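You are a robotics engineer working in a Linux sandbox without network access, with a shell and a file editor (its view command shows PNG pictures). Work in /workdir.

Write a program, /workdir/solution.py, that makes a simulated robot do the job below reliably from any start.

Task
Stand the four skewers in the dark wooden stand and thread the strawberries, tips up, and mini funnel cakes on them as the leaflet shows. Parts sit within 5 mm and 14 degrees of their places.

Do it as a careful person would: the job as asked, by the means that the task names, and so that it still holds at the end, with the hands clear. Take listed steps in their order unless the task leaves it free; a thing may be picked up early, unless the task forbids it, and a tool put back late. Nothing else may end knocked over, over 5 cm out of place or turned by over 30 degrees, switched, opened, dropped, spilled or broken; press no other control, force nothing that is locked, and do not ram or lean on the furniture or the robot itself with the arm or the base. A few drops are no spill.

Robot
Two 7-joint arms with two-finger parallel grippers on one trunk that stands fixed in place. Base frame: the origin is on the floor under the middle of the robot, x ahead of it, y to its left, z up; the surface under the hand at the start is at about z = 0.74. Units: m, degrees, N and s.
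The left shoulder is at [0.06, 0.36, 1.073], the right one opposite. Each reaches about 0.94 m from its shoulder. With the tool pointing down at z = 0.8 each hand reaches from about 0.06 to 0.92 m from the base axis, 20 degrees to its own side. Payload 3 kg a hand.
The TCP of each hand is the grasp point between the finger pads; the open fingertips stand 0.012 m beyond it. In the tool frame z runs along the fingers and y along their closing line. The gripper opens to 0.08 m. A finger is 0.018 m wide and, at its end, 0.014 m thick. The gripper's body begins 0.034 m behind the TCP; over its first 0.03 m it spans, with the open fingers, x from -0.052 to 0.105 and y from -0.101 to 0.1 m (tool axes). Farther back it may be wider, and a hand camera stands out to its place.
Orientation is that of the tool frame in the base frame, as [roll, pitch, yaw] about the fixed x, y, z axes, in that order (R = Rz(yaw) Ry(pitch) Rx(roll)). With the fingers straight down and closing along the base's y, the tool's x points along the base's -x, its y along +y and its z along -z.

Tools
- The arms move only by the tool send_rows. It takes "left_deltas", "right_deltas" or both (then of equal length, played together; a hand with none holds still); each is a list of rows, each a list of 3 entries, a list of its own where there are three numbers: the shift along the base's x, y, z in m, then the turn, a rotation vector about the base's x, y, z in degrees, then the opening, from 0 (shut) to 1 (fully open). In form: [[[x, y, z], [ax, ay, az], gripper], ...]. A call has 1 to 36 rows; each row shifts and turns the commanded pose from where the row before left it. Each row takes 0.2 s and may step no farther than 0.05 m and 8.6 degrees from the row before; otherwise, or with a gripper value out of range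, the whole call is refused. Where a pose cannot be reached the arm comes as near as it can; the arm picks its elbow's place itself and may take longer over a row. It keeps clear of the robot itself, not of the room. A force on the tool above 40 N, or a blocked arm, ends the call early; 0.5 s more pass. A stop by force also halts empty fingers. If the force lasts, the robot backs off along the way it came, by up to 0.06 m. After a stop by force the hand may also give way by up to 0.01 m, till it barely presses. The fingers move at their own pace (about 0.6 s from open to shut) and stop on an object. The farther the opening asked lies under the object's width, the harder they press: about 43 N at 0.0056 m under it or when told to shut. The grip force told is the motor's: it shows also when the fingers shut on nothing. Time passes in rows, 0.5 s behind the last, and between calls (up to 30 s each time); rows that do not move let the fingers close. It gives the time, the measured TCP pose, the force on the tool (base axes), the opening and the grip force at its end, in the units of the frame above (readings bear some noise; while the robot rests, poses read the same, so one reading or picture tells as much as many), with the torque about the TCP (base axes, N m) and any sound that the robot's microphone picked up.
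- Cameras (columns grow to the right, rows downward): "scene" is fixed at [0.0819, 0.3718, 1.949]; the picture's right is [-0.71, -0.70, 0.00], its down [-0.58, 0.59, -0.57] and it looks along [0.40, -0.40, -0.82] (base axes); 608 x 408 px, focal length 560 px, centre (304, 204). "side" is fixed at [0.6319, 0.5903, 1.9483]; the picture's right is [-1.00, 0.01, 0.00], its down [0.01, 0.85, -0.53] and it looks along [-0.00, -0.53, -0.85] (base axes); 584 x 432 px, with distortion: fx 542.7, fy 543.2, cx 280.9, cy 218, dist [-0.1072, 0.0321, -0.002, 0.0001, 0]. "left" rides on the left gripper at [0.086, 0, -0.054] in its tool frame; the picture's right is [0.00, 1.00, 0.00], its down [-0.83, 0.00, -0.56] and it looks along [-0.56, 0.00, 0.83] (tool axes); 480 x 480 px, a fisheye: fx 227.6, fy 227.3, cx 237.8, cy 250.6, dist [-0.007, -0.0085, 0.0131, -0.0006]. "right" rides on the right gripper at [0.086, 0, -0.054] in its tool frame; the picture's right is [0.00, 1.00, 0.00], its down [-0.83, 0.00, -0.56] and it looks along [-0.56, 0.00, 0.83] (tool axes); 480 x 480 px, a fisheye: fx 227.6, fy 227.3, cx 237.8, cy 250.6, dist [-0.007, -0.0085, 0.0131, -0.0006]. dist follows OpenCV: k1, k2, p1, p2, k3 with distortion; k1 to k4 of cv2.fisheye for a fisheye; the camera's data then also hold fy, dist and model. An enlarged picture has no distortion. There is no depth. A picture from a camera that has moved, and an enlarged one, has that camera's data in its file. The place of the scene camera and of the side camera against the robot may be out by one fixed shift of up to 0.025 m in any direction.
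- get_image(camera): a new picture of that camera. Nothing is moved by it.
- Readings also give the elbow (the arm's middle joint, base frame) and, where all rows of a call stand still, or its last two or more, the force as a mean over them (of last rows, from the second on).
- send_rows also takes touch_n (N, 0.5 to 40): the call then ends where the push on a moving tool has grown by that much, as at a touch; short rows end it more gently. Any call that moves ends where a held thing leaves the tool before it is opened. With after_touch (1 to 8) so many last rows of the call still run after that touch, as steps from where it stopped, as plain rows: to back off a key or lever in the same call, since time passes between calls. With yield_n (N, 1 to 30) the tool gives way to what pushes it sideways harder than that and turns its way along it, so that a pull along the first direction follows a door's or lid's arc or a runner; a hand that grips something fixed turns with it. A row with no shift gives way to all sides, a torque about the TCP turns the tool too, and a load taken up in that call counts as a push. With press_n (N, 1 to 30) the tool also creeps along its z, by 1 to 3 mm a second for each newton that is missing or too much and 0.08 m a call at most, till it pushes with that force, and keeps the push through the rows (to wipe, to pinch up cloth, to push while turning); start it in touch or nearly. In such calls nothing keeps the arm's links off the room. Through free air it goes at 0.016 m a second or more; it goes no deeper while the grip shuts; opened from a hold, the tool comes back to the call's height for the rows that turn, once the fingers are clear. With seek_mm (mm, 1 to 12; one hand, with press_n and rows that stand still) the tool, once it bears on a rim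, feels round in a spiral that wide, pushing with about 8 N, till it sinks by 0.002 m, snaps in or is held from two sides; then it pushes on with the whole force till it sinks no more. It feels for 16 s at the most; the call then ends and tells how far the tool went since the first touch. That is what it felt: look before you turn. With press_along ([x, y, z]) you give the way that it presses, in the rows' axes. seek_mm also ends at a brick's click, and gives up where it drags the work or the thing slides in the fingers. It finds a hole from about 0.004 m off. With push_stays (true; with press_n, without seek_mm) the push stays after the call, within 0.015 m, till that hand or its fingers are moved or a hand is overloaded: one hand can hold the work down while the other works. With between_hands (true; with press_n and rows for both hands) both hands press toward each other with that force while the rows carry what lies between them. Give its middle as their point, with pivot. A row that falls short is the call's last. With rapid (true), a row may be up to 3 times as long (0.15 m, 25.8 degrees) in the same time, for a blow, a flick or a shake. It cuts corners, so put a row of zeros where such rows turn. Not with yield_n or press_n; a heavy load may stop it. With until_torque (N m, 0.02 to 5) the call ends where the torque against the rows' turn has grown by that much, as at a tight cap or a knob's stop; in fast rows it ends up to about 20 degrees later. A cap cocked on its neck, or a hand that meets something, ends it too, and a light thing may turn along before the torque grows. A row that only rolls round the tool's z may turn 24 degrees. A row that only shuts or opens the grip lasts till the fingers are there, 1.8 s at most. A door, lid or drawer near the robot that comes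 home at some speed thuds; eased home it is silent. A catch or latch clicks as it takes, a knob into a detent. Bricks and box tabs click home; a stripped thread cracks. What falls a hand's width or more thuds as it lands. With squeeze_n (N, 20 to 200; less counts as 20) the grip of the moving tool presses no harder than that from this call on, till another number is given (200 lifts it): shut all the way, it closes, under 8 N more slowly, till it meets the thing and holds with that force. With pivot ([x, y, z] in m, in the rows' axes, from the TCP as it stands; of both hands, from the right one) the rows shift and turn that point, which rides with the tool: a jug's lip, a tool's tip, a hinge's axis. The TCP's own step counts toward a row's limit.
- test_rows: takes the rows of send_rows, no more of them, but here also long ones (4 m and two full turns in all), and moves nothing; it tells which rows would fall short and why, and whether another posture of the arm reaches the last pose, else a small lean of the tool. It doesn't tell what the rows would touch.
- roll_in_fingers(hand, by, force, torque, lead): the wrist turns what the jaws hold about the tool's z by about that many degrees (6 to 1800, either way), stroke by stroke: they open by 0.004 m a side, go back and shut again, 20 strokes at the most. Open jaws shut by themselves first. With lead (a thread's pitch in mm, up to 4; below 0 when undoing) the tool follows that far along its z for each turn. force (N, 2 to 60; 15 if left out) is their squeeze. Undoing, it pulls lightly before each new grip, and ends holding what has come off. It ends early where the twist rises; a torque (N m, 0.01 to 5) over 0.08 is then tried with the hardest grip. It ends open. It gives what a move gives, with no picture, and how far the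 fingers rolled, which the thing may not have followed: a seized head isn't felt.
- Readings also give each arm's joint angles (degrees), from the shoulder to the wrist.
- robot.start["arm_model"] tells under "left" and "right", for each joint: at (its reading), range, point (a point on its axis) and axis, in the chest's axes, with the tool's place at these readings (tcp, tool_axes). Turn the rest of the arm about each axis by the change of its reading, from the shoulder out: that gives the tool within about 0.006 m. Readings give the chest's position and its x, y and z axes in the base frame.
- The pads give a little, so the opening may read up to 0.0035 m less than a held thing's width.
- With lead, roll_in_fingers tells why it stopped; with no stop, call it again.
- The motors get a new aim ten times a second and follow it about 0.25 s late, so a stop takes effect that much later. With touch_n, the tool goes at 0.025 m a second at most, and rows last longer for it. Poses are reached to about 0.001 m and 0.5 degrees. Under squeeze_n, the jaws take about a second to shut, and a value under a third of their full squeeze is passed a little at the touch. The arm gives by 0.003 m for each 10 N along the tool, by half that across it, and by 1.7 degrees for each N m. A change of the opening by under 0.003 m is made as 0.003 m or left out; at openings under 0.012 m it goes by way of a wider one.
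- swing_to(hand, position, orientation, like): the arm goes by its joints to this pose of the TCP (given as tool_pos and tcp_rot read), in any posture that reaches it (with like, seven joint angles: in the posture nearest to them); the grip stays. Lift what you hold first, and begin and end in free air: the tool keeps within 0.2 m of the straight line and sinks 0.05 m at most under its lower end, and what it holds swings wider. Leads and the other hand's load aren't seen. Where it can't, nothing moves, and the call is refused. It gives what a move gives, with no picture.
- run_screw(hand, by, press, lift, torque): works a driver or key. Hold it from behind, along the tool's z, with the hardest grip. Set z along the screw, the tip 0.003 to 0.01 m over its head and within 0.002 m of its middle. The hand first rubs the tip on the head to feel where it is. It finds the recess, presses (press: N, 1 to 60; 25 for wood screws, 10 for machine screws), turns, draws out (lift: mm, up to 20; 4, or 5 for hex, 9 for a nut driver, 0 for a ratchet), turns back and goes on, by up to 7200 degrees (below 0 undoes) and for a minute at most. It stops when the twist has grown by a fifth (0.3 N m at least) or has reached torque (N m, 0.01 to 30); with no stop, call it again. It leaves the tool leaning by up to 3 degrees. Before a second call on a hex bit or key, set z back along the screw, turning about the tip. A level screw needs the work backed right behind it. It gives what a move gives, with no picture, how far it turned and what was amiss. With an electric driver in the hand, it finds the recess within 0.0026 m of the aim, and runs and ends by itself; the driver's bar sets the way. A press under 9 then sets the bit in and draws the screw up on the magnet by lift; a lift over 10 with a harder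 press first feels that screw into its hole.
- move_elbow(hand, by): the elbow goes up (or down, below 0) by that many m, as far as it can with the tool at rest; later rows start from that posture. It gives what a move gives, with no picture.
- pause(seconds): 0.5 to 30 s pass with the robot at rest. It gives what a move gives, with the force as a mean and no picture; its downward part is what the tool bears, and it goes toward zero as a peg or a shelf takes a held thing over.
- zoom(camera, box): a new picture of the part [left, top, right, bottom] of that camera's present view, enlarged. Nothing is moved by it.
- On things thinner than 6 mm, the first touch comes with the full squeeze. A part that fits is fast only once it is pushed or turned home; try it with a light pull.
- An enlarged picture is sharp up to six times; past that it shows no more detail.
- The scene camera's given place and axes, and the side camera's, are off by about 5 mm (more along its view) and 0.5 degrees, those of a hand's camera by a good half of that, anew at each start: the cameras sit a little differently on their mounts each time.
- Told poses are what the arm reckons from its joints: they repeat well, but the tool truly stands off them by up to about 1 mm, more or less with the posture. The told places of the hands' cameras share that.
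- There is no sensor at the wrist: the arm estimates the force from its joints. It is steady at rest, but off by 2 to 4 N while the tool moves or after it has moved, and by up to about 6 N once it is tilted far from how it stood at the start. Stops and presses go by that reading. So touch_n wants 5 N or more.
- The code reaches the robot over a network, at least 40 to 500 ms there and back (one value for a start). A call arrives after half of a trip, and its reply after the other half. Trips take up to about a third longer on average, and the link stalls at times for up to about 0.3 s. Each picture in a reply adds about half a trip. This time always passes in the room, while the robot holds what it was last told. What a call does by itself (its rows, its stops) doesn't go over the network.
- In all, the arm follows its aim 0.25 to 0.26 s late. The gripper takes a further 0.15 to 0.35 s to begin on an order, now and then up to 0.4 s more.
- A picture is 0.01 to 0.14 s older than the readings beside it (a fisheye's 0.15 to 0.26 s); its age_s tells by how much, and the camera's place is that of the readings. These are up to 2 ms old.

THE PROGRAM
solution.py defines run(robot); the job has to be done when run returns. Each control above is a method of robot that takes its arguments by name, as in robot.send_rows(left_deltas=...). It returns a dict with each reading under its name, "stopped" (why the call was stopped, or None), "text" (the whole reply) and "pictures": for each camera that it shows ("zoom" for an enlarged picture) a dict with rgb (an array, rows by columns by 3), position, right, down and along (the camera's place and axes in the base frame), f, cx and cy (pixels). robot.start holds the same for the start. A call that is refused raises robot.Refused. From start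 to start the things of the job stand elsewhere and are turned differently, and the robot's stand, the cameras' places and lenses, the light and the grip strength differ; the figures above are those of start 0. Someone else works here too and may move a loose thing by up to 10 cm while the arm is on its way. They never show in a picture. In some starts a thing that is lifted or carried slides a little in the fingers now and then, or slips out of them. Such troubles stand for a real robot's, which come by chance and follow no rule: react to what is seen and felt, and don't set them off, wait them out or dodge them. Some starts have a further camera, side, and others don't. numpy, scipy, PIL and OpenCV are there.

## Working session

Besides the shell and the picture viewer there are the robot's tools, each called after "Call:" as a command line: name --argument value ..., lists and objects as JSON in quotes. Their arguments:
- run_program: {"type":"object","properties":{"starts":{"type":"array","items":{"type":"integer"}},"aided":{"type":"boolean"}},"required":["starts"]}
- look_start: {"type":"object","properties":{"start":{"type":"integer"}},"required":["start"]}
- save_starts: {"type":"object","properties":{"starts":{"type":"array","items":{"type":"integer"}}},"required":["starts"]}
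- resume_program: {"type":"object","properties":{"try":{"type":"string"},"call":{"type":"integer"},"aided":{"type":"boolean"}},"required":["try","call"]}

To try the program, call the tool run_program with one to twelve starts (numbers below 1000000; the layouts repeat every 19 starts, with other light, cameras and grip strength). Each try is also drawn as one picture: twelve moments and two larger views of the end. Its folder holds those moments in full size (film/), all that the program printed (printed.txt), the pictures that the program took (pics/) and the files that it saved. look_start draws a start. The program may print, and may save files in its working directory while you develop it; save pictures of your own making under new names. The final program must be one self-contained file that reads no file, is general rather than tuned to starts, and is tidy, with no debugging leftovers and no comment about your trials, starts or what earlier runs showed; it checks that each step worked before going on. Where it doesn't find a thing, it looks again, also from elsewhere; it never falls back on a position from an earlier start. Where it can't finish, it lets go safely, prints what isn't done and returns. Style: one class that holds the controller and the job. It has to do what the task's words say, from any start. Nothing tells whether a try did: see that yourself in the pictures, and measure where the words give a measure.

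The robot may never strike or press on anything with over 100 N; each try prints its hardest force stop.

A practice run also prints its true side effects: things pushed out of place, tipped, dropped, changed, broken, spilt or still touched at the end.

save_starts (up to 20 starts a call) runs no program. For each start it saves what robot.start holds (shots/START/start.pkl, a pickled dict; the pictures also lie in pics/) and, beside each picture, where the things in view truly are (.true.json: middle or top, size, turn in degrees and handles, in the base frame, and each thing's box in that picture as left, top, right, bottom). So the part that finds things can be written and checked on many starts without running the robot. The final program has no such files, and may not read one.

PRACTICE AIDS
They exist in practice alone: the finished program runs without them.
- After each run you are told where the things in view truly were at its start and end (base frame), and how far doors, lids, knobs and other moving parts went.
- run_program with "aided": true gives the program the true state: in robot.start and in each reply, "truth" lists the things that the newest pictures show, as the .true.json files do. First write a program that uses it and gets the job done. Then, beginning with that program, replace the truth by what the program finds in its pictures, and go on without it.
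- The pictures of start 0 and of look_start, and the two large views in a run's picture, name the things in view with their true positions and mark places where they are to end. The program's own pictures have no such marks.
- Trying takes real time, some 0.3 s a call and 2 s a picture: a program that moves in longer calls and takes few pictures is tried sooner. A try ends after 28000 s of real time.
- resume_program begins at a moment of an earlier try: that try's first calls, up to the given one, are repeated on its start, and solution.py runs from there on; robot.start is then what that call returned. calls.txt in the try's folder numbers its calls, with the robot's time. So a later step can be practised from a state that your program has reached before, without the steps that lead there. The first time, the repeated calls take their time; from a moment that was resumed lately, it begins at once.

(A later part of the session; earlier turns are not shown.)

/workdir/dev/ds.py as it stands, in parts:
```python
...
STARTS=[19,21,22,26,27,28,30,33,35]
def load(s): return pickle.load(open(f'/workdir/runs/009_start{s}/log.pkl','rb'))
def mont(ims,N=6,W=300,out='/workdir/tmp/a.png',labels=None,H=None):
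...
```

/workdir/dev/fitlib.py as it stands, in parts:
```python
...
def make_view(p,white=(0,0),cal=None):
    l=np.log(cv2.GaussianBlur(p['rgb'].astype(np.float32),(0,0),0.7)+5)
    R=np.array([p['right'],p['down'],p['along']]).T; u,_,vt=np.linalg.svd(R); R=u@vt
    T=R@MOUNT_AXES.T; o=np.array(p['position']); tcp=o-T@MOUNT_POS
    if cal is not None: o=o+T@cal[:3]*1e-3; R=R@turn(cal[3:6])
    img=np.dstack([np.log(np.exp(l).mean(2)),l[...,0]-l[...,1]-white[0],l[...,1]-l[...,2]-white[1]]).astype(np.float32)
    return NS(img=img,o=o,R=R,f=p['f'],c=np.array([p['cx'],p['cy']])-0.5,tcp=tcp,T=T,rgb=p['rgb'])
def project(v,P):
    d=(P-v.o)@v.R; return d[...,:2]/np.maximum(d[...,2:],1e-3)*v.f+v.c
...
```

```bash
cd /workdir; cat dev/fitlib.py dev/ds.py dev/mont.py dev/ba2.py dev/e7.py
```

```text
import numpy as np, cv2
from types import SimpleNamespace as NS
from scipy.spatial.transform import Rotation
from scipy.ndimage import uniform_filter1d, gaussian_filter1d
MOUNT_POS=np.array([0.0862,0,-0.0545])
_a=np.radians(34.22)
MOUNT_AXES=np.array([[0,1,0],[-np.cos(_a),0,-np.sin(_a)],[-np.sin(_a),0,np.cos(_a)]]).T
def unit(v): v=np.asarray(v,float); return v/(np.linalg.norm(v,axis=-1,keepdims=True)+1e-12)
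def turn(v): return Rotation.from_rotvec(v,degrees=True).as_matrix()
def frame(z):
    z=unit(z); x=unit(np.cross([0,1,0] if abs(z[1])<0.9 else [0,0,1],z)); return np.array([x,np.cross(z,x),z]).T
def lathe(profile,n=48):
    a=np.linspace(0,2*np.pi,n,endpoint=False)
    return np.array([[r*np.cos(t),r*np.sin(t),h] for h,r in profile for t in a])*1e-3
def make_view(p,white=(0,0),cal=None):
    l=np.log(cv2.GaussianBlur(p['rgb'].astype(np.float32),(0,0),0.7)+5)
    R=np.array([p['right'],p['down'],p['along']]).T; u,_,vt=np.linalg.svd(R); R=u@vt
    T=R@MOUNT_AXES.T; o=np.array(p['position']); tcp=o-T@MOUNT_POS
    if cal is not None: o=o+T@cal[:3]*1e-3; R=R@turn(cal[3:6])
    img=np.dstack([np.log(np.exp(l).mean(2)),l[...,0]-l[...,1]-white[0],l[...,1]-l[...,2]-white[1]]).astype(np.float32)
    return NS(img=img,o=o,R=R,f=p['f'],c=np.array([p['cx'],p['cy']])-0.5,tcp=tcp,T=T,rgb=p['rgb'])
def project(v,P):
    d=(P-v.o)@v.R; return d[...,:2]/np.maximum(d[...,2:],1e-3)*v.f+v.c
def outline(v,P,n):
    uv=project(v,P); i=cv2.convexHull(uv.astype(np.float32),returnPoints=False)[:,0]; j=np.roll(i,-1)
    e=uv[j]-uv[i]; L=np.linalg.norm(e,axis=1); s=np.r_[0,np.cumsum(L)]
    q=(np.arange(n)+0.5)/n*s[-1]; k=np.searchsorted(s,q)-1; t=((q-s[k])/L[k])[:,None]
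    at=uv[i[k]]+t*e[k]; nr=unit(e[k][:,::-1]*[1,-1]); nr*=np.sign(((at-uv[i].mean(0))*nr).sum(1))[:,None]
    return i[k],j[k],t,at,nr
STEP=0.15
def edges(v,at,nr,px,reach,cue):
    """px: pixels per mm at each sample. returns offset (mm), score"""
    m=int(reach/STEP); pad=14; s=np.arange(-m-pad,m+pad+1)*STEP
    tan=nr[:,::-1]*[1,-1]; prof=0
    for d in (-0.4,0,0.4):
        g=(at[:,None]+(nr[:,None]*s[None,:,None]+tan[:,None]*d)*px[:,None,None]).astype(np.float32)
        prof=prof+cv2.remap(v.img,g[...,0],g[...,1],cv2.INTER_LINEAR,borderMode=cv2.BORDER_REPLICATE)/3
    sig=max(1.0,0.7/(px.mean()*STEP))
    g=-gaussian_filter1d(prof,sig,axis=1,order=1)*sig*2.5
    if cue=='dark': sc=-g[...,0]
    elif cue=='red':
        out=np.roll(uniform_filter1d(prof[...,1],8,axis=1),-8,axis=1)
        sc=g[...,1]*np.clip((1.0-out)/0.4,0.1,1)
    else:
        mag=np.sqrt((g**2)@np.array([1,1,1.])); out=np.roll(uniform_filter1d(mag,10,axis=1),-9,axis=1)
        sc=np.minimum(mag,0.25)*np.clip(1-out/(mag+1e-3),0,1)
    sc=np.maximum(sc[:,pad:-pad],0); s=s[pad:-pad]
    w=sc*np.exp(-0.5*(s/reach)**2); k=np.clip(w.argmax(1),1,len(s)-2); r=np.arange(len(k))
    a,b,c=w[r,k-1],w[r,k],w[r,k+1]
    off=s[k]+STEP*np.clip(0.5*(a-c)/np.minimum(a-2*b+c,-1e-9),-1,1)
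    inside=np.all((at>2)&(at<np.array(v.img.shape[1::-1])-3),axis=1)
    return off,sc[r,k]*inside
def draw(v,parts,flip=True):
    im=v.rgb.copy()
    for P in parts:
        cv2.polylines(im,[(cv2.convexHull(project(v,P).astype(np.float32))*16).astype(np.int32)],True,(0,255,255),1,cv2.LINE_AA,4)
    return im[::-1,::-1] if flip else im
import pickle,glob,numpy as np,cv2
np.set_printoptions(precision=2,suppress=True,linewidth=200)
STARTS=[19,21,22,26,27,28,30,33,35]
def load(s): return pickle.load(open(f'/workdir/runs/009_start{s}/log.pkl','rb'))
def mont(ims,N=6,W=300,out='/workdir/tmp/a.png',labels=None,H=None):
    T=[]; H=H or W
    for i,im in enumerate(ims):
        if im.ndim==2: im=np.dstack([im]*3)
        im=np.clip(im,0,255).astype(np.uint8)
        s=min(W/im.shape[1],H/im.shape[0]); im=cv2.resize(im,None,fx=s,fy=s,interpolation=cv2.INTER_AREA)[:H,:W,::-1]
        t=np.zeros((H,W,3),np.uint8); t[:im.shape[0],:im.shape[1]]=im
        if labels: cv2.putText(t,str(labels[i]),(3,12),0,0.42,(0,255,255),1)
        T.append(t)
    N=min(N,len(T))
    while len(T)%N: T.append(np.zeros_like(T[0]))
    cv2.imwrite(out,np.vstack([np.hstack(T[i:i+N]) for i in range(0,len(T),N)]))
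import cv2,numpy as np,glob,sys,os
d=sys.argv[1]
if d=='.': d=sorted(glob.glob('/workdir/runs/*'))[-1]
elif not os.path.isdir(d): d=glob.glob('/workdir/runs/'+d+'*')[0]
W=int(os.environ.get('W',400)); N=int(os.environ.get('N',4))
fs=[f for n in sys.argv[2:] for f in sorted(glob.glob(d+'/'+n+'.png')+glob.glob(d+'/'+n+'.jpg'))]
ims=[]
for f in fs:
    im=cv2.imread(f); s=W/max(im.shape[:2]); im=cv2.resize(im,None,fx=s,fy=s,interpolation=cv2.INTER_AREA)
    if not os.environ.get('RAW'): im=im[::-1,::-1]
    t=np.zeros((W,W,3),np.uint8); t[:im.shape[0],:im.shape[1]]=im[:W,:W]
    cv2.putText(t,os.path.basename(f)[:-4],(3,14),0,0.5,(0,255,255),1); ims.append(t)
N=min(N,len(ims))
while len(ims)%N: ims.append(np.zeros_like(ims[0]))
cv2.imwrite('/workdir/tmp/a.png',np.vstack([np.hstack(ims[i:i+N]) for i in range(0,len(ims),N)]))
import sys; sys.path.insert(0,'/workdir/dev')
from ds import *; from fitlib import *
from scipy.optimize import least_squares
CAL={}
for s in STARTS:
    L=load(s); T=L[0]['all']; S=np.mean([t['centre'] for t in T if 'skewer' in t['name']],0)+[0.14,0,0]; S[2]=0.7845
    H0=S+np.array([[0,d,0] for d in(-.1125,-.0375,.0375,.1125)])
    for h in ('right','left'):
        ps=[p for p in L if p['name'].startswith('cal_'+h)]; obs=[]
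        for p in ps:
            v=make_view(p)
            for j,P in enumerate(H0):
                u,w=project(v,P); r=int(0.012*v.f/((P-v.o)@v.R[:,2]))+2
                if not(r<u<479-r and r<w<479-r): continue
                if unit(v.o-P)[2]<0.68: continue
                g=cv2.GaussianBlur(v.img[...,0],(0,0),r/8)-cv2.GaussianBlur(v.img[...,0],(0,0),r/2); g=g[int(w)-r:int(w)+r,int(u)-r:int(u)+r]
                if g.min()>-0.25: continue
                a,b=np.unravel_index(g.argmin(),g.shape); sh=np.array([b+int(u)-r-u,a+int(w)-r-w])
                ring=P+lathe([(0,3.4)],32); _,_,_,at,nr=outline(v,ring,24); px=np.full(24,v.f/((P-v.o)@v.R[:,2])*1e-3)
                for reach in (2,1):
                    off,sc=edges(v,at+sh,nr,px,reach,'dark'); A=np.c_[nr,np.ones(24)]
                    x=least_squares(lambda x:(A@x-off)*np.minimum(sc/0.2,1),np.zeros(3),loss='cauchy',f_scale=0.2).x; sh=sh+x[:2]*px[0]
                obs.append((v,j,np.array([u,w])+sh,x[2]))
        def res(x):
            out=[]
            for v,j,uv,_ in obs:
                c=NS(o=v.o+v.T@x[:3]*1e-3,R=v.R@turn(x[3:6]),f=v.f,c=v.c); P=H0[j]+(x[6:9]+[x[9]*(j-1.5),0,0])*1e-3
                out.append((project(c,P)-uv)/v.f*((P-c.o)@c.R[:,2])*1000)
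            return np.array(out).ravel()
        r=least_squares(res,np.zeros(10),loss='cauchy',f_scale=0.3); CAL[s,h]=r.x
        print(s,h,len(obs),'cam',r.x[:3],r.x[3:6],'holes',r.x[6:],'mad %.2f'%np.median(abs(r.fun)),'dr %.2f'%np.median([o[3] for o in obs]))
pickle.dump(CAL,open('/workdir/tmp/cal.pkl','wb'))
def run(robot):
    import io,contextlib
    t0=time.time()
    with contextlib.redirect_stdout(io.StringIO()): go(robot)
    print('real',time.time()-t0)
def go(robot):
    c=C(robot); T=list(c.tr)
    sk=np.array([t['centre'] for t in T if 'skewer' in t['name']]); S=sk.mean(0)+[0.14,0,0]; S[2]=0.786
    SH={'left':np.array([0.06,0.36]),'right':np.array([0.06,-0.36])}
    PARK={'left':[0.40,0.55,1.05],'right':[0.40,-0.62,1.05]}
    def box(h,b,name): return c.keep(h,robot.zoom(camera=h,box=b),'zoom',name,b)
    def lim(h,p):
        p=np.array(p,float); d=p[:2]-SH[h]; n=np.linalg.norm(d)
        if n>0.77: p[:2]=SH[h]+d/n*0.77
        return p
    for h,o,ys in (('right','left',(-0.5,-0.3,-0.1)),('left','right',(0.4,0.2,0.0))):
        c.move(o,PARK[o],DOWN)
        for i,y in enumerate(ys):
            c.move(h,[0.54,y,1.04],DOWN); c.zoom(h,[0.6,y,0.76],0.2,f'sur_{h}_{i}')
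            if i!=1: box(h,[110,290,370,400],f'fin_{h}_{i}')
        base=S+([-0.03,0,0.16] if h=='right' else [-0.1,0.15,0.16]); y0=0 if h=='right' else -45
        for i,(d,yaw,tilt,roll) in enumerate([((0,0,0),0,0,0),((-0.08,0,0),0,0,0),((0,0.04,0),60,0,0),((0,-0.04,0.0),-70,0,0),((0,0,0.05),0,22,0),((-0.05,0,0.03),0,-22,0),((0,0,0.04),0,0,22),((0,0,0.04),0,0,-22)]):
            c.move(h,lim(h,base+d),ori(y0+yaw,tilt,roll)); c.zoom(h,S,0.12,f'cal_{h}_{i}')
        if h=='right':
            for k,P in enumerate(sk[np.argsort(sk[:,1])][::3]):
                for j,d in enumerate([(0,0,0.1),(0,0.07,0.1)]):
                    c.move(h,P+d,DOWN); c.zoom(h,P,0.07,f'sk{k}_{j}')
        for k,t in enumerate(T):
            if ('cake' if h=='right' else 'berry') not in t['name']: continue
            P=np.array(t['centre'])
            for j,d in enumerate([(0.03,0),(-0.03,0.11),(-0.03,-0.11)]):
                p=lim(h,[min(P[0]+d[0],0.80),P[1]+d[1],0.92]); c.move(h,p,DOWN)
                q=c.zoom(h,P,0.045,f"{t['name'][-4:]}{k}_{j}"); q['thing']=t
    for q in c.log: q['all']=T
    c.save()
    import glob,os
    for f in glob.glob('*.png'): os.remove(f)
```

```bash
cd /workdir; cat > /tmp/v.py <<'E'
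import sys; sys.path.insert(0,'/workdir/dev')
from ds import *
L=load(22)
ps=[p for p in L if p['name'].startswith(('sur','fin'))]+[p for p in L if p['name'].startswith(('sk','erry'))][:10]
mont([p['rgb'][::-1,::-1] for p in ps],5,380,labels=[p['name'] for p in ps])
for t in L[0]['all']: print(t)
E
python3 /tmp/v.py
```

```text
{'name': 'bamboo skewer', 'centre': [0.55, 0.075, 0.818], 'size': [0.027, 0.027, 0.132], 'yaw': -90.0, 'tilt': 0, 'foot_top_z': [0.752, 0.884]}
{'name': 'cored strawberry', 'centre': [0.592, 0.445, 0.756], 'size': [0.038, 0.036, 0.034], 'yaw': -7.0, 'tilt': 106, 'foot_top_z': [0.734, 0.778]}
{'name': 'mini funnel cake', 'centre': [0.472, -0.238, 0.748], 'size': [0.052, 0.052, 0.016], 'yaw': 162.0, 'tilt': 0, 'foot_top_z': [0.74, 0.756]}
{'name': 'cored strawberry', 'centre': [0.558, 0.166, 0.769], 'size': [0.038, 0.036, 0.034], 'yaw': -137.0, 'tilt': 0, 'foot_top_z': [0.752, 0.786]}
{'name': 'bamboo skewer', 'centre': [0.55, 0.005, 0.818], 'size': [0.027, 0.027, 0.132], 'yaw': -90.0, 'tilt': 0, 'foot_top_z': [0.752, 0.884]}
{'name': 'mini funnel cake', 'centre': [0.573, -0.35, 0.76], 'size': [0.052, 0.052, 0.016], 'yaw': -94.0, 'tilt': 0, 'foot_top_z': [0.752, 0.768]}
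{'name': 'cored strawberry', 'centre': [0.582, 0.29, 0.769], 'size': [0.038, 0.036, 0.034], 'yaw': 159.0, 'tilt': 0, 'foot_top_z': [0.752, 0.786]}
{'name': 'mini funnel cake', 'centre': [0.592, -0.487, 0.748], 'size': [0.052, 0.052, 0.016], 'yaw': -79.0, 'tilt': 0, 'foot_top_z': [0.74, 0.756]}
{'name': 'bamboo skewer', 'centre': [0.55, -0.065, 0.818], 'size': [0.027, 0.027, 0.132], 'yaw': -90.0, 'tilt': 0, 'foot_top_z': [0.752, 0.884]}
{'name': 'mini funnel cake', 'centre': [0.608, -0.246, 0.76], 'size': [0.052, 0.052, 0.016], 'yaw': 80.0, 'tilt': 0, 'foot_top_z': [0.752, 0.768]}
{'name': 'cored strawberry', 'centre': [0.733, 0.371, 0.769], 'size': [0.038, 0.036, 0.034], 'yaw': 167.0, 'tilt': 0, 'foot_top_z': [0.752, 0.786]}
{'name': 'mini funnel cake', 'centre': [0.78, -0.38, 0.76], 'size': [0.052, 0.052, 0.016], 'yaw': 33.0, 'tilt': 0, 'foot_top_z': [0.752, 0.768]}
{'name': 'bamboo skewer', 'centre': [0.55, -0.135, 0.818], 'size': [0.027, 0.027, 0.132], 'yaw': -90.0, 'tilt': 0, 'foot_top_z': [0.752, 0.884]}
{'name': 'cored strawberry', 'centre': [0.652, 0.308, 0.769], 'size': [0.038, 0.036, 0.034], 'yaw': 33.0, 'tilt': 0, 'foot_top_z': [0.752, 0.786]}
{'name': 'mini funnel cake', 'centre': [0.78, -0.273, 0.76], 'size': [0.052, 0.052, 0.016], 'yaw': -48.0, 'tilt': 0, 'foot_top_z': [0.752, 0.768]}
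{'name': 'cored strawberry', 'centre': [0.659, 0.38, 0.769], 'size': [0.038, 0.036, 0.034], 'yaw': 17.0, 'tilt': 0, 'foot_top_z': [0.752, 0.786]}
```

View /workdir/tmp/a.png

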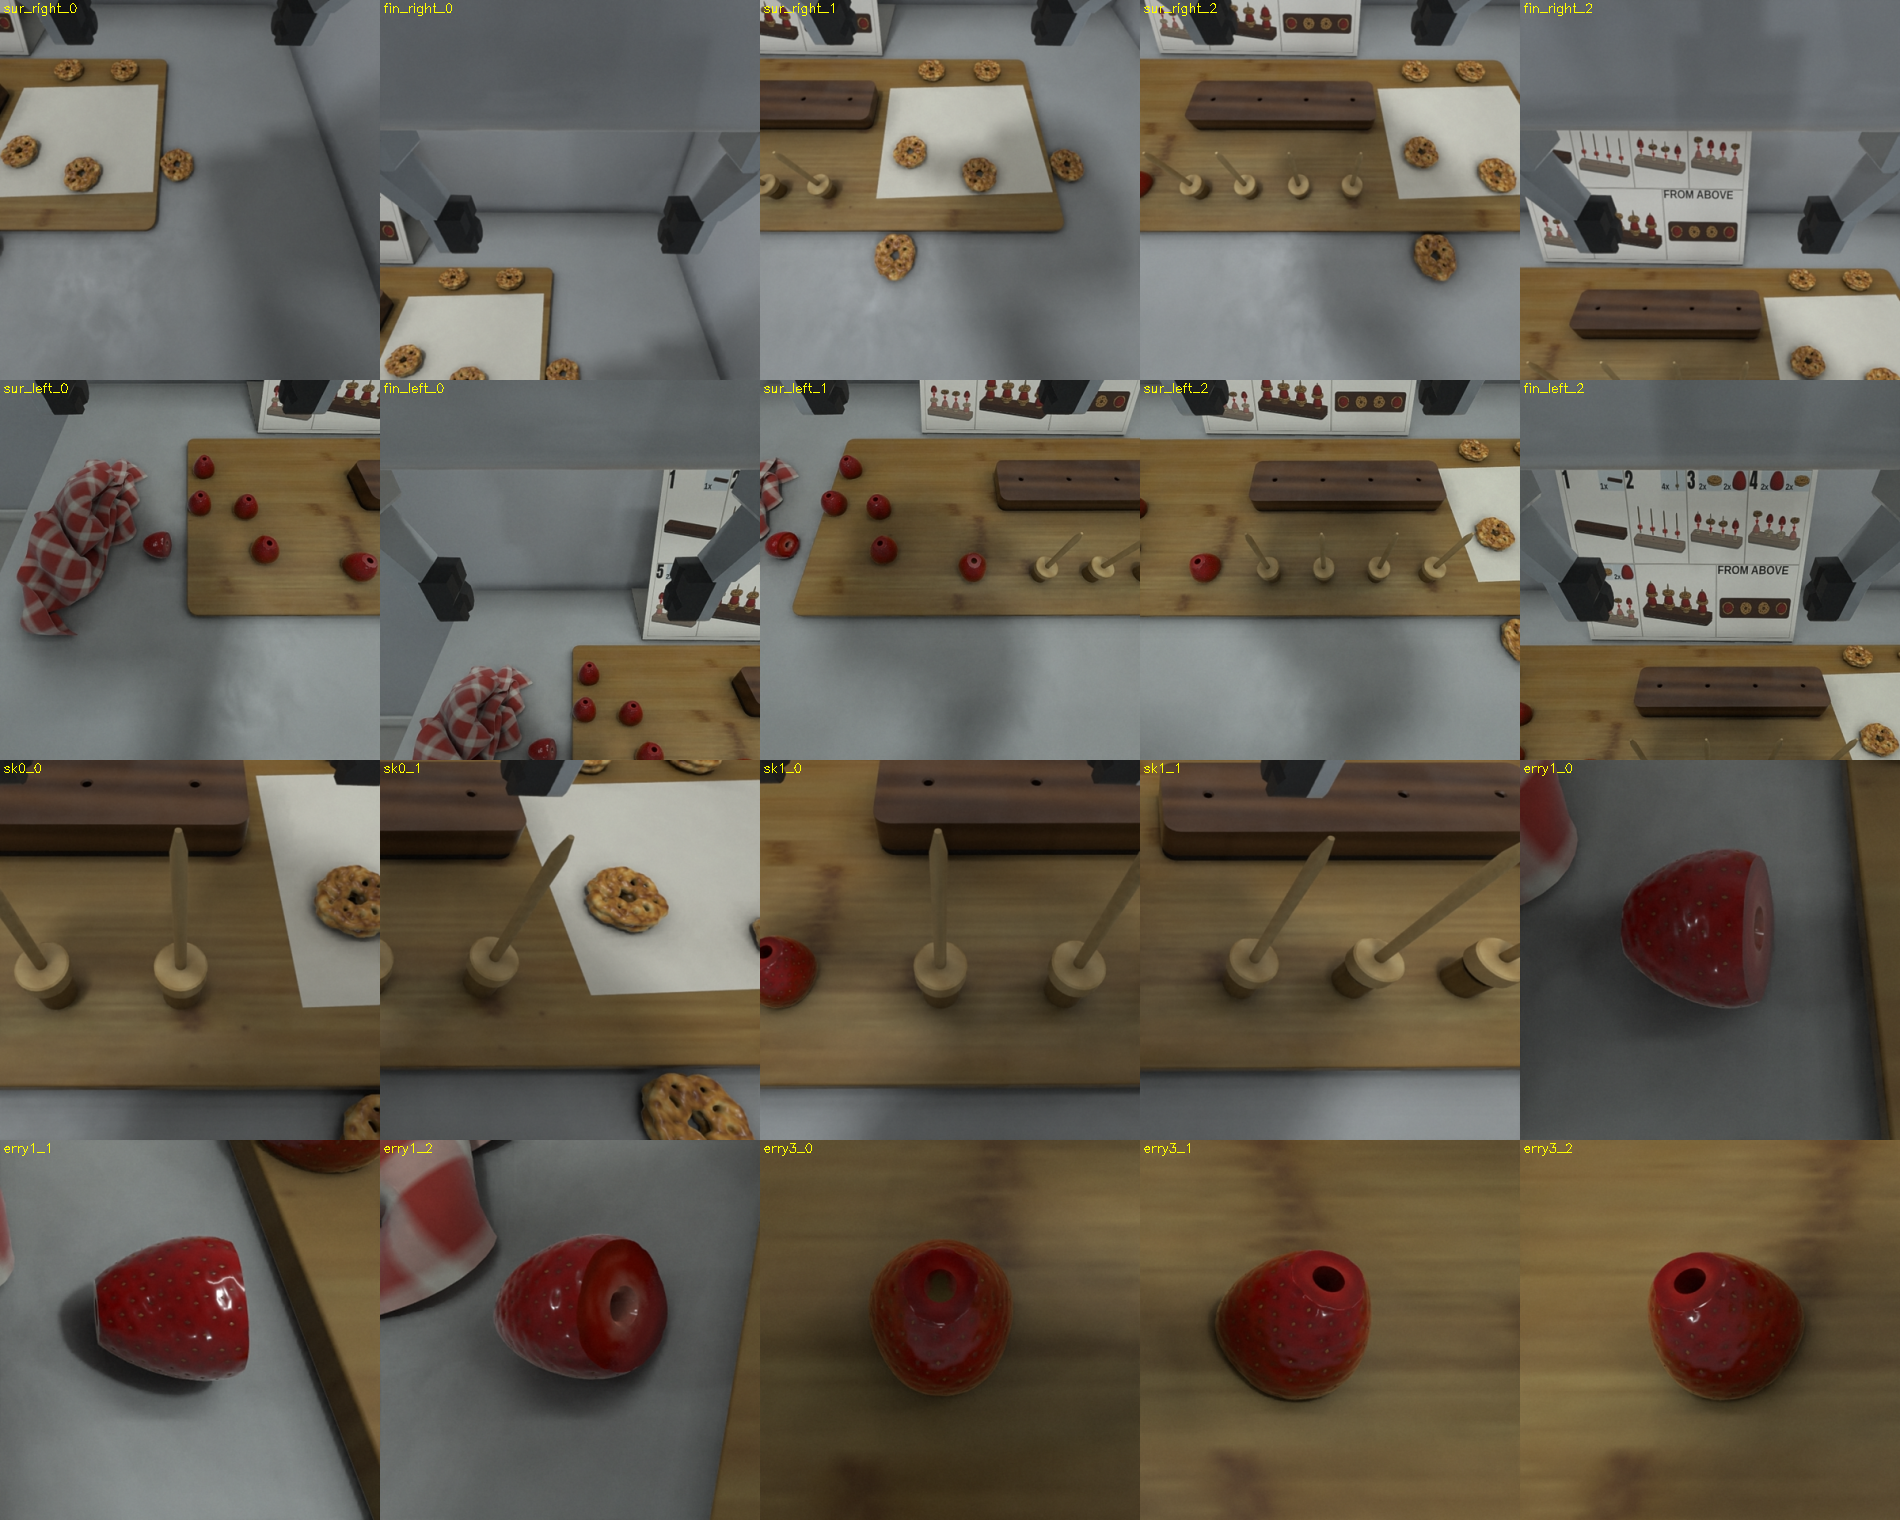

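View /workdir/start0/pics/000_scene.png

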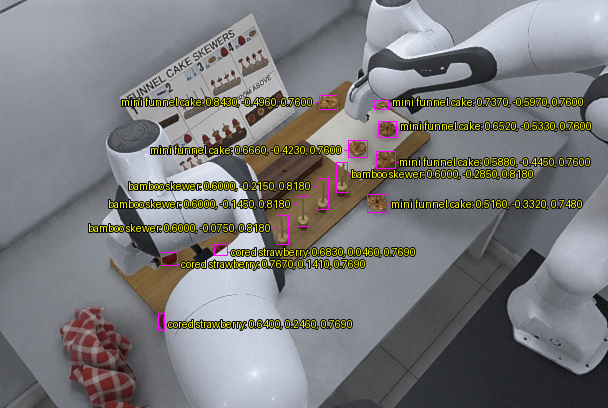

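```bash
cd /workdir; cat > /tmp/v.py <<'E'
import sys; sys.path.insert(0,'/workdir/dev')
from ds import *; from fitlib import *
ims=[]
for s in (19,22,27):
    L=load(s)
    for h in ('right','left'):
        ps=[p for p in L if p['name'].startswith('fin_'+h)]
        m=np.maximum(ps[0]['rgb'],ps[1]['rgb'])[::-1,::-1]
        m=(255*(m/255.)**0.6)
        ims.append(m[180:380,0:200]); ims.append(m[180:380,280:480])
        sh=np.array([make_view(p).tcp-p['tool'][h][0] for p in L if p['hand']==h])*1000
        print(s,h,sh.mean(0),sh.std(0),ps[0]['f'],ps[0]['cx'],ps[0]['cy'])
mont([cv2.resize(i,None,fx=2,fy=2,interpolation=cv2.INTER_CUBIC) for i in ims],4,400)
st=pickle.load(open('shots/0/start.pkl','rb'))
for h in ('left','right'):
    print(h); 
    for k,v in st['arm_model'][h].items(): print(k,v)
E
python3 /tmp/v.py
```

```text
19 right [ 2.11 -0.39 -0.07] [0.2  0.23 0.24] 305.6 234.4 74.2
19 left [-0.06  0.37  0.11] [0.27 0.28 0.17] 305.6 234.4 74.2
22 right [ 1.56  0.28 -0.24] [0.17 0.25 0.2 ] 305.6 234.4 74.2
22 left [-0.22  0.17  0.  ] [0.17 0.29 0.25] 305.6 234.4 74.2
27 right [-2.04 -1.22 -0.09] [0.25 0.26 0.23] 305.6 234.4 74.2
27 left [ 0.35 -0.22  0.09] [0.19 0.24 0.22] 305.6 234.4 74.2
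left
at [13.1, -1.67, 5.47, 115.4, 0.17, 66.28, 18.57]
range [[-164.0, 164.0], [-99.0, 99.0], [-164.0, 164.0], [6.0, 174.0], [-164.0, 164.0], [-33.0, 179.0], [-209.0, 119.0]]
point [[0.06, 0.36, 0.0], [0.06, 0.36, 0.0], [0.051, 0.3621, 0.3159], [0.1292, 0.3358, 0.3183], [0.494, 0.2135, 0.2392], [0.494, 0.2135, 0.2392], [0.5774, 0.1856, 0.1322]]
axis [[0.0, 0.0, -1.0], [0.2266, 0.974, 0.0], [0.0284, -0.0066, -0.9996], [0.3184, 0.9479, 0.0028], [-0.8681, 0.2904, 0.4025], [0.3173, 0.9483, 0.0001], [0.0003, -0.0002, 1.0]]
slides [False, False, False, False, False, False, False]
tcp [0.5773, 0.1856, 0.0322]
tool_axes [[-1.0, -0.0012, 0.0003], [-0.0012, 1.0, 0.0002], [-0.0003, 0.0002, -1.0]]
right
at [-1.37, 0.0, -0.23, 126.95, 0.08, 53.03, -1.74]
range [[-164.0, 164.0], [-99.0, 99.0], [-164.0, 164.0], [6.0, 174.0], [-164.0, 164.0], [-33.0, 179.0], [-209.0, 119.0]]
point [[0.06, -0.36, 0.0], [0.06, -0.36, 0.0], [0.06, -0.36, 0.316], [0.1425, -0.3623, 0.316], [0.4988, -0.3723, 0.1511], [0.4988, -0.3723, 0.1511], [0.5868, -0.3747, 0.0441]]
axis [[0.0, 0.0, 1.0], [0.024, 0.9997, 0.0], [0.0, 0.0, 1.0], [0.028, 0.9996, 0.0], [0.7988, -0.0224, -0.6012], [0.0288, 0.9996, 0.0011], [0.0003, 0.0011, -1.0]]
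slides [False, False, False, False, False, False, False]
tcp [0.5868, -0.3746, -0.0559]
tool_axes [[-1.0, -0.0015, -0.0003], [-0.0015, 1.0, 0.0011], [0.0003, 0.0011, -1.0]]
```

View /workdir/tmp/a.png

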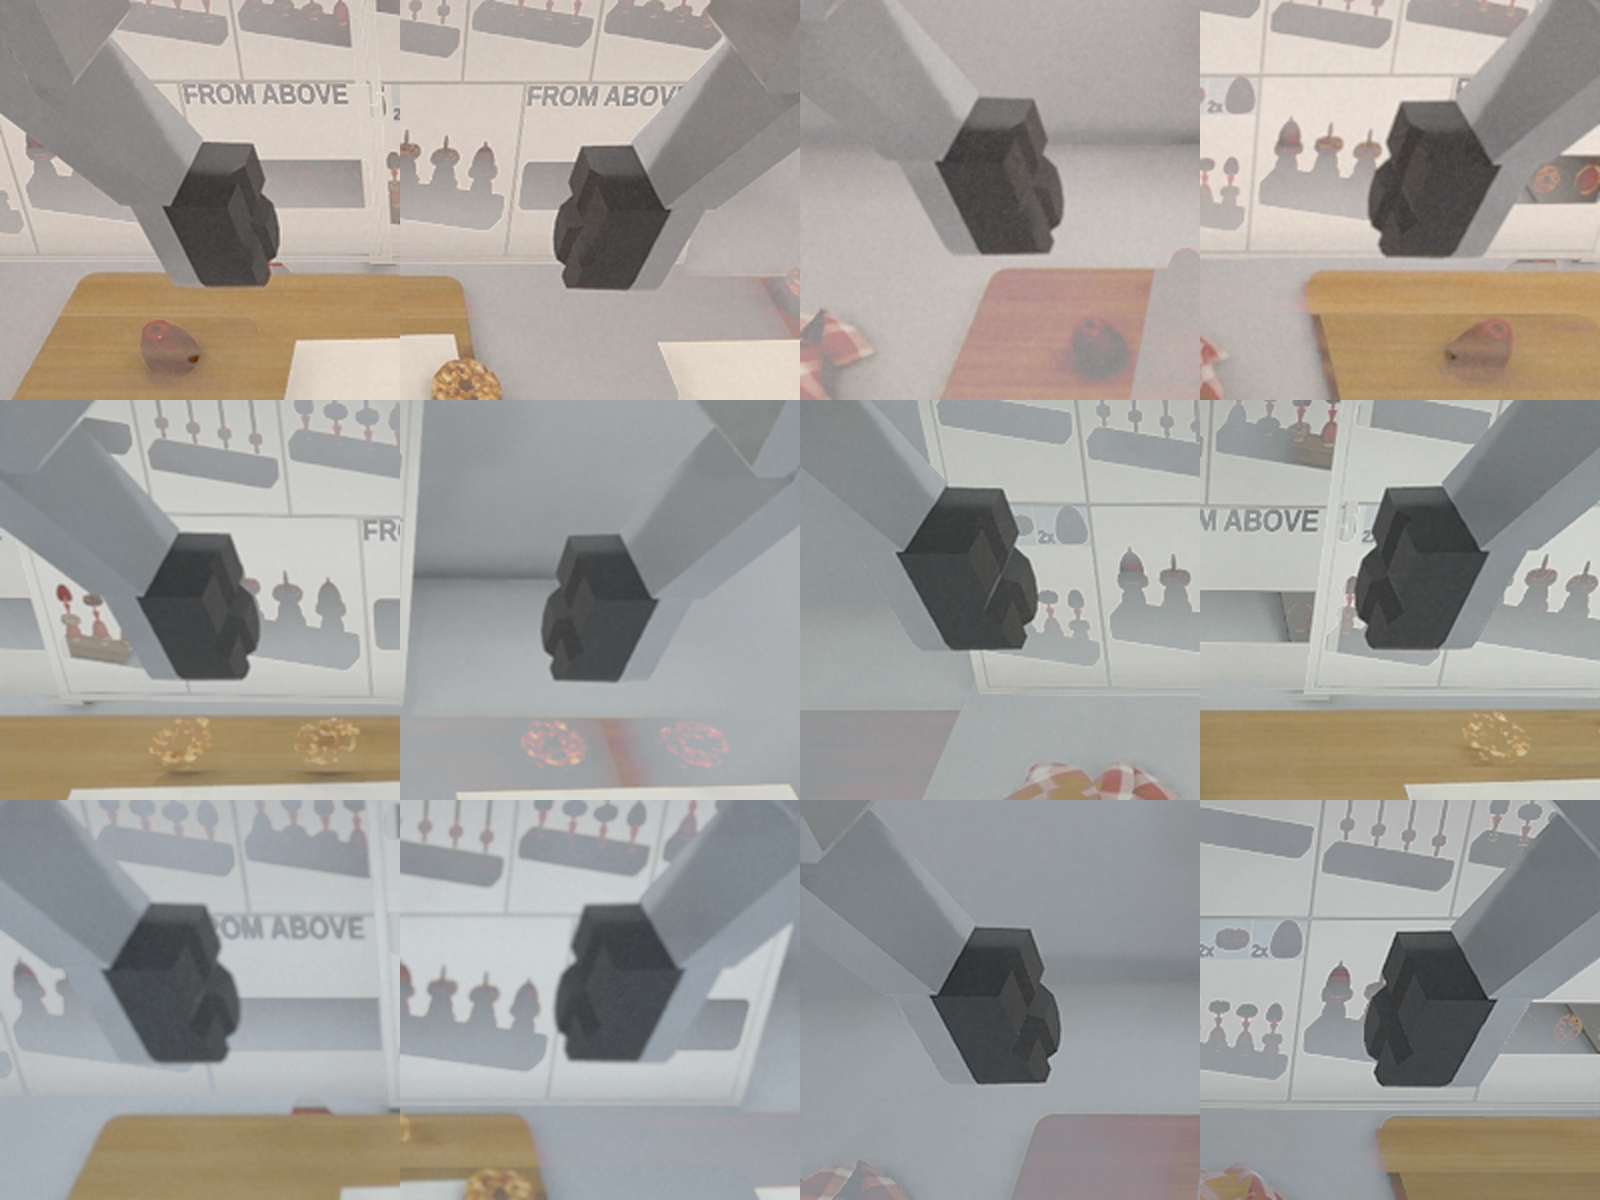

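```bash
cd /workdir; cat > dev/pad1.py <<'E'
import sys; sys.path.insert(0,'/workdir/dev')
from ds import *; from fitlib import *
CAL=pickle.load(open('tmp/cal.pkl','rb'))
def pads(ps):
    g=cv2.GaussianBlur(np.max([p['rgb'].max(2) for p in ps],0).astype(np.float32),(0,0),0.8)
    v=make_view(ps[0]); out=[]; ims=[]
    for sg in (-1,1):
        u,w=project(v,v.tcp+v.T@[0,sg*0.046,0.002]).astype(int)
        x0,y0=max(u-60,0),max(w-65,0); c=g[y0:w+65,x0:u+60]
        dark=np.percentile(c,8); light=np.percentile(c,40)
        m=cv2.morphologyEx((c<(dark+light)/2).astype(np.uint8),cv2.MORPH_OPEN,np.ones((5,5)))
        n,lab,st,ce=cv2.connectedComponentsWithStats(m); k=1+st[1:,4].argmax()
        out.append((ce[k]+[x0,y0],st[k,4],dark,light)); ims.append(np.hstack([c,(lab==k)*255]))
    return v,out,ims
I=[]
for h in ('right','left'):
  for s in STARTS:
    L=load(s); ps=[p for p in L if p['name'].startswith('fin_'+h)]
    v,out,ims=pads(ps); I+=ims; vc=make_view(ps[0],cal=CAL[s,h]); P=[]
    for sg,(uv,a,d,l) in zip((-1,1),out):
        ray=vc.T.T@vc.R@np.r_[(uv-v.c)/v.f,1]; o=vc.T.T@(vc.o-vc.tcp)
        P.append((o,ray))
    # points with y separation 92 mm at the same depth
    t=0.092/(P[1][1][1]-P[0][1][1]); A=P[0][0]+t*P[0][1]; B=P[1][0]+t*P[1][1]
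    print(s,h,(A+B)*500,(B-A)*1000,[int(o[1]*t*t*100) for o in out],np.array([o[2:] for o in out]).ravel().astype(int),ps[0]['width'][h])
mont(I,9,200,H=110)
E
python3 dev/pad1.py
```

```text
19 right [-1.49 -0.48  4.11] [ 0.04 92.   -0.04] [3234, 3153] [ 31 113  30 103] 0.0799
21 right [-1.71 -0.37  3.72] [ 0.5  92.   -0.35] [3362, 3297] [ 37 126  35 116] 0.0801
22 right [-2.08  0.12  3.93] [-0.14 92.    0.32] [3207, 3282] [ 34 110  29 105] 0.0799
26 right [-0.93 -0.85  2.81] [ 0.15 92.   -0.26] [3509, 3316] [ 34 112  29 105] 0.08
27 right [-1.13 -0.42  3.4 ] [-0.23 92.    0.02] [3187, 3386] [ 35 119  35 122] 0.08
28 right [-1.52 -0.04  3.02] [ 0.25 92.    0.15] [3292, 3204] [ 40 136  38 128] 0.08
30 right [-1.8  -0.11  3.78] [ 0.01 92.    0.19] [3265, 3329] [ 37 120  34 117] 0.0799
33 right [-1.86 -0.3   3.75] [ 0.15 92.   -0.14] [3258, 3153] [ 45 141  42 136] 0.08
35 right [-1.58 -0.    3.69] [ 0.35 92.   -0.08] [3292, 3447] [ 30 108  26 108] 0.0799
19 left [-1.72 -0.18  3.04] [ 0.02 92.    0.38] [3447, 3197] [ 32 121  34 114] 0.0799
21 left [-1.79 -0.95  2.62] [ 1.16 92.    0.58] [3742, 3186] [ 36 131  37 125] 0.0801
22 left [-2.26 -0.8   3.11] [ 0.33 92.   -0.28] [3356, 3472] [ 28 104  29 112] 0.0799
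26 left [-2.62  0.33  2.84] [-0.02 92.    0.11] [3356, 3269] [ 35 120  38 124] 0.08
27 left [-3.37 -1.32  3.27] [ 0.29 92.   -0.52] [3381, 3362] [26 99 28 99] 0.08
28 left [-0.13  0.12  4.57] [ 0.77 92.    0.8 ] [3688, 3260] [ 28 110  31 103] 0.08
30 left [-2.33 -0.35  2.74] [ 0.27 92.   -0.11] [3467, 3487] [ 25  99  28 100] 0.0799
33 left [-1.91  0.07  3.27] [ 0.18 92.   -0.03] [3185, 3394] [ 34 117  34 124] 0.08
35 left [-1.55 -0.45  4.1 ] [ 0.36 92.   -0.35] [3227, 3418] [24 89 26 98] 0.0799
```

```bash
cd /workdir; cat > dev/sv1.py <<'E'
import sys; sys.path.insert(0,'/workdir/dev')
from ds import *; from fitlib import *
CAL=pickle.load(open('tmp/cal.pkl','rb'))
CELL=0.002; X0,Y0=0.34,-0.8
GX,GY=np.meshgrid(X0+CELL*np.arange(310),Y0+CELL*np.arange(740),indexing='ij')
def ortho(v,img,z):
    uv=project(v,np.dstack([GX,GY,np.full_like(GX,z)])).astype(np.float32)
    return cv2.remap(img,uv[...,0],uv[...,1],cv2.INTER_LINEAR,borderMode=cv2.BORDER_CONSTANT,borderValue=(np.nan,)*4)
rows=[]
for s in map(int,sys.argv[1:]):
    L=load(s); V=[]
    for h in ('right','left'):
        ps=[p for p in L if p['name'].startswith('sur_'+h)]
        c=np.vstack([make_view(p).img[::4,::4,1:].reshape(-1,2) for p in ps])
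        c=c[c[:,1]<np.percentile(c[:,1],50)]; w=np.median(c,0); print(s,h,w,ps[0]['f'])
        V+=[make_view(p,w,CAL[s,h]) for p in ps]
    best=np.zeros(GX.shape); M=np.zeros(GX.shape+(4,),np.float32)
    for v in V:
        l=v.img[...,0]; hp=np.abs(l-cv2.GaussianBlur(l,(0,0),2.5))
        o=ortho(v,np.dstack([v.img,hp]),0.765); w=np.isfinite(o[...,0])/(np.abs(GY-v.o[1])+0.01)
        M[w>best]=o[w>best]; best=np.maximum(best,w)
    M=M[::-1,::-1]
    rows+= [M[...,1]*150,M[...,2]*250,M[...,3]*1500]
mont(rows,3,640,H=270)
E
python3 dev/sv1.py 19 21 22 26 27 33
```

```text
19 right [0.06 0.04] 302.7
19 left [0.05 0.03] 303.8
21 right [0.01 0.01] 306.5
21 left [-0.01 -0.01] 304.9
22 right [-0.04 -0.01] 302.7
22 left [-0.05  0.01] 306.5
26 right [-0.02 -0.  ] 306.5
26 left [-0.1  -0.04] 306.5
27 right [-0.08 -0.06] 307.5
27 left [-0.06 -0.04] 304.9
33 right [ 0.02 -0.02] 306.5
33 left [-0.04 -0.05] 303.8
```

View /workdir/tmp/a.png

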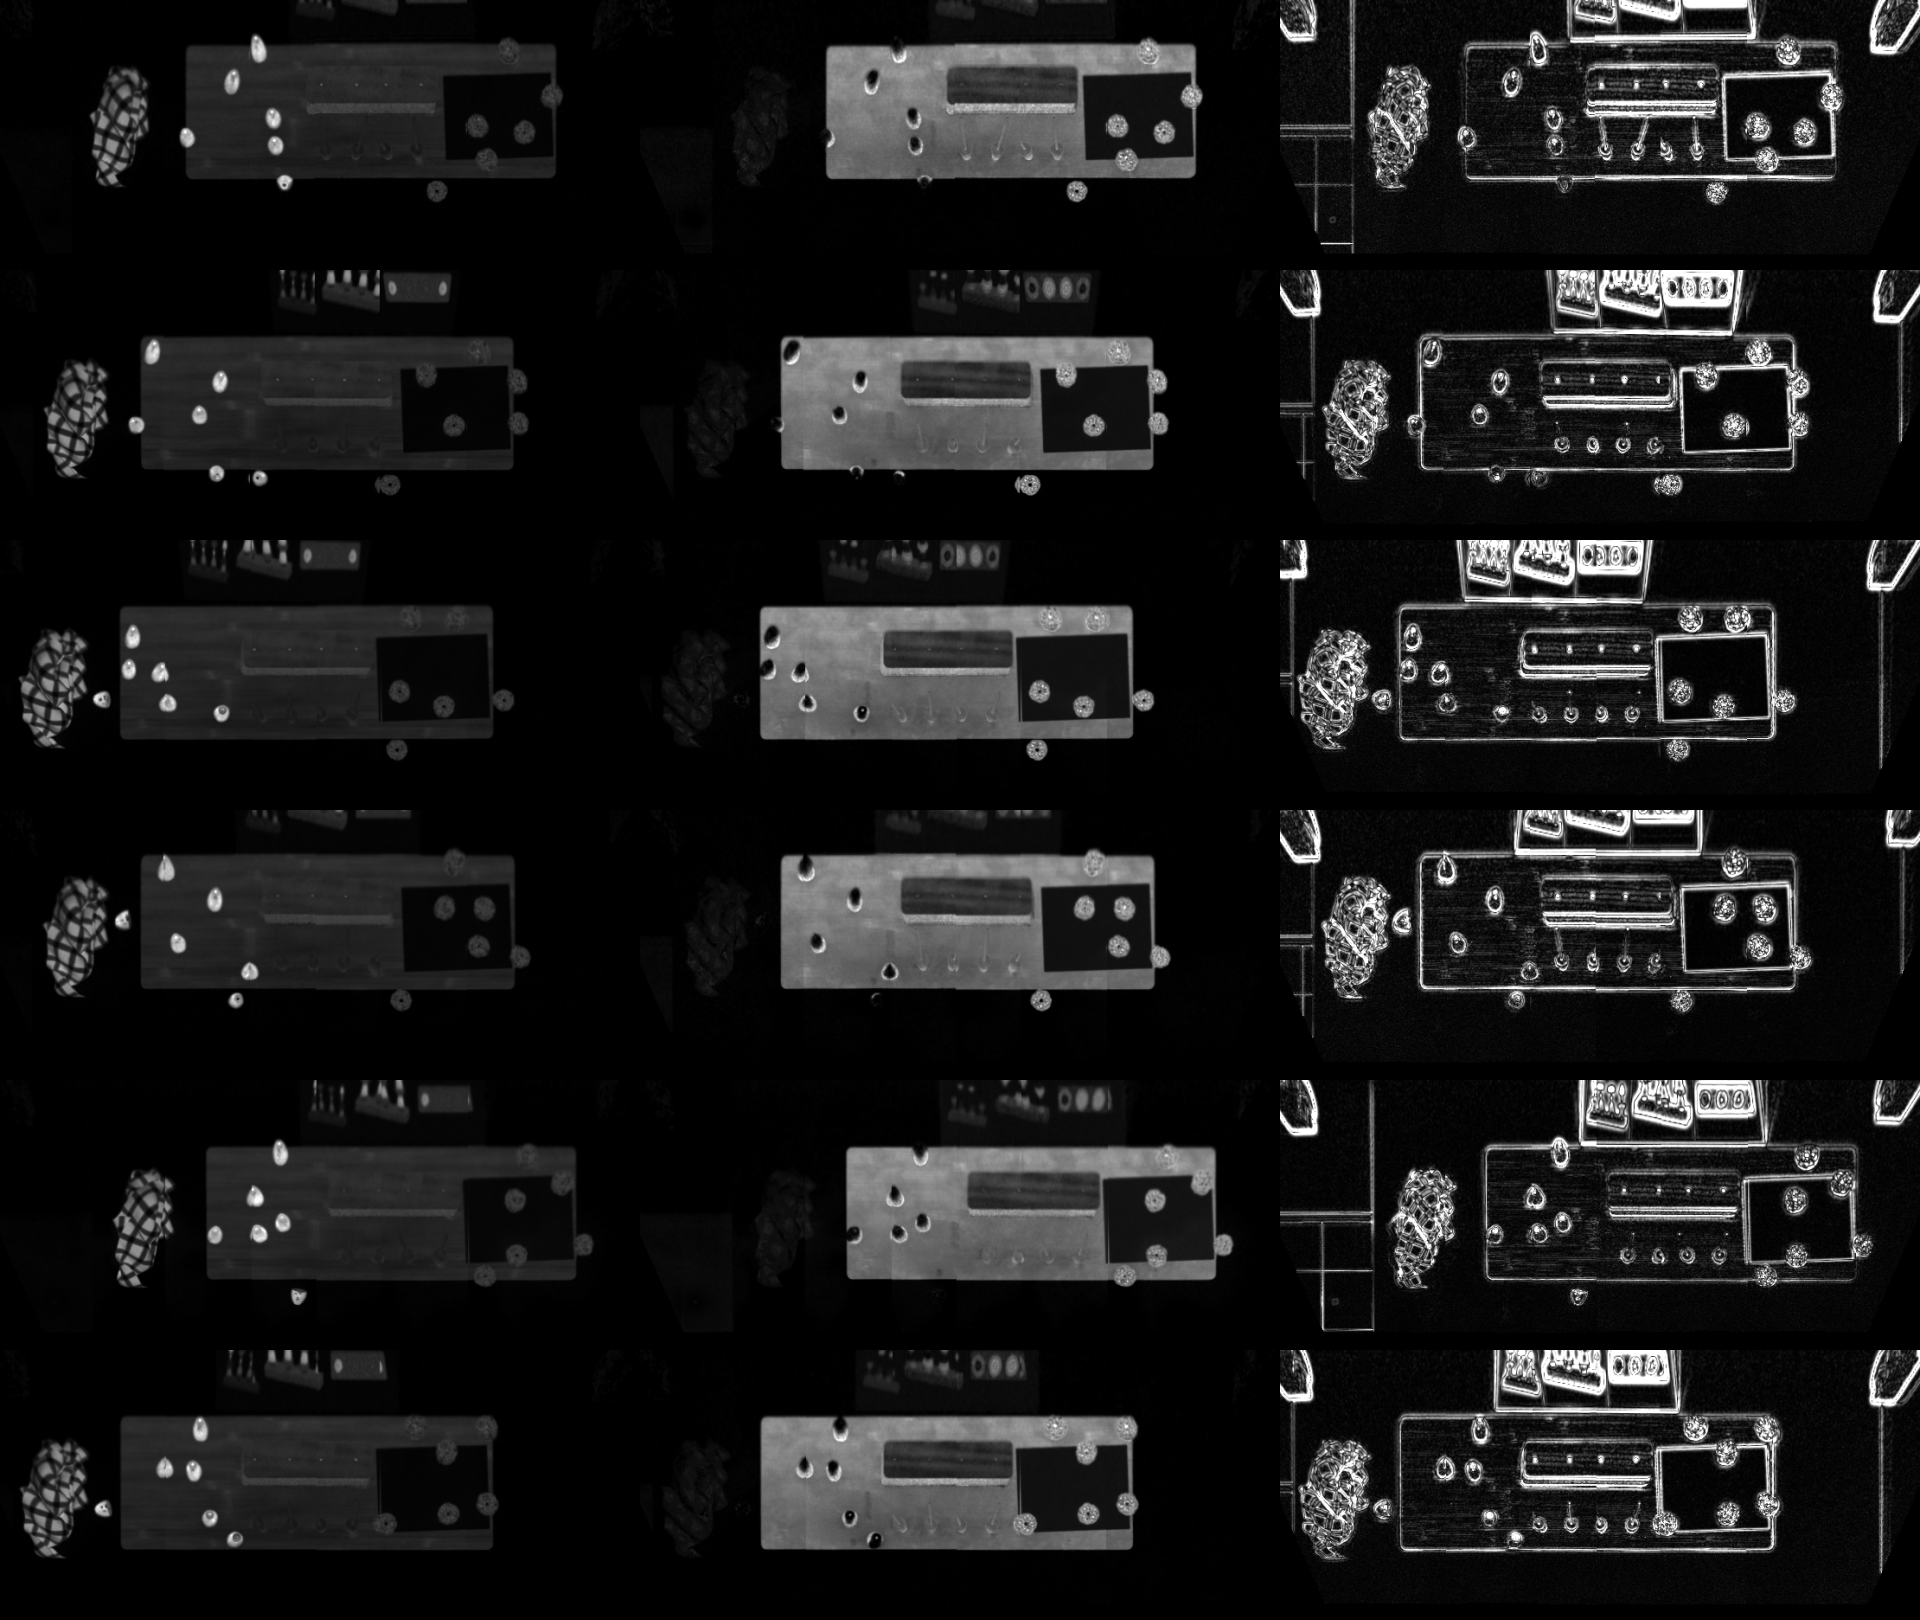

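```bash
cd /workdir; cat > /tmp/v.py <<'E'
import sys; sys.path.insert(0,'/workdir/dev')
from ds import *; from fitlib import *
CAL=pickle.load(open('tmp/cal.pkl','rb'))
ims=[]
for s in (30,):
    L=load(s); h='right'
    ps=[p for p in L if p['name'].startswith('fin_'+h)]
    v=make_view(ps[0],cal=CAL[s,h]); m=(255*(ps[0]['rgb']/255.)**0.7).astype(np.uint8)
    for x in (0.009,-0.009):
        Y,Z=np.meshgrid(np.arange(0,100,0.125),np.arange(-50,25,0.125))
        uv=project(v,v.tcp+np.dstack([np.full_like(Y,x),Y/1000,Z/1000])@v.T.T).astype(np.float32)
        im=cv2.remap(m,uv[...,0],uv[...,1],cv2.INTER_CUBIC); im[::80]=(0,200,200); im[:,::80]=(0,200,200); ims.append(im)
mont(ims,2,800,H=600)
E
python3 /tmp/v.py
```

```text
(no output)
```

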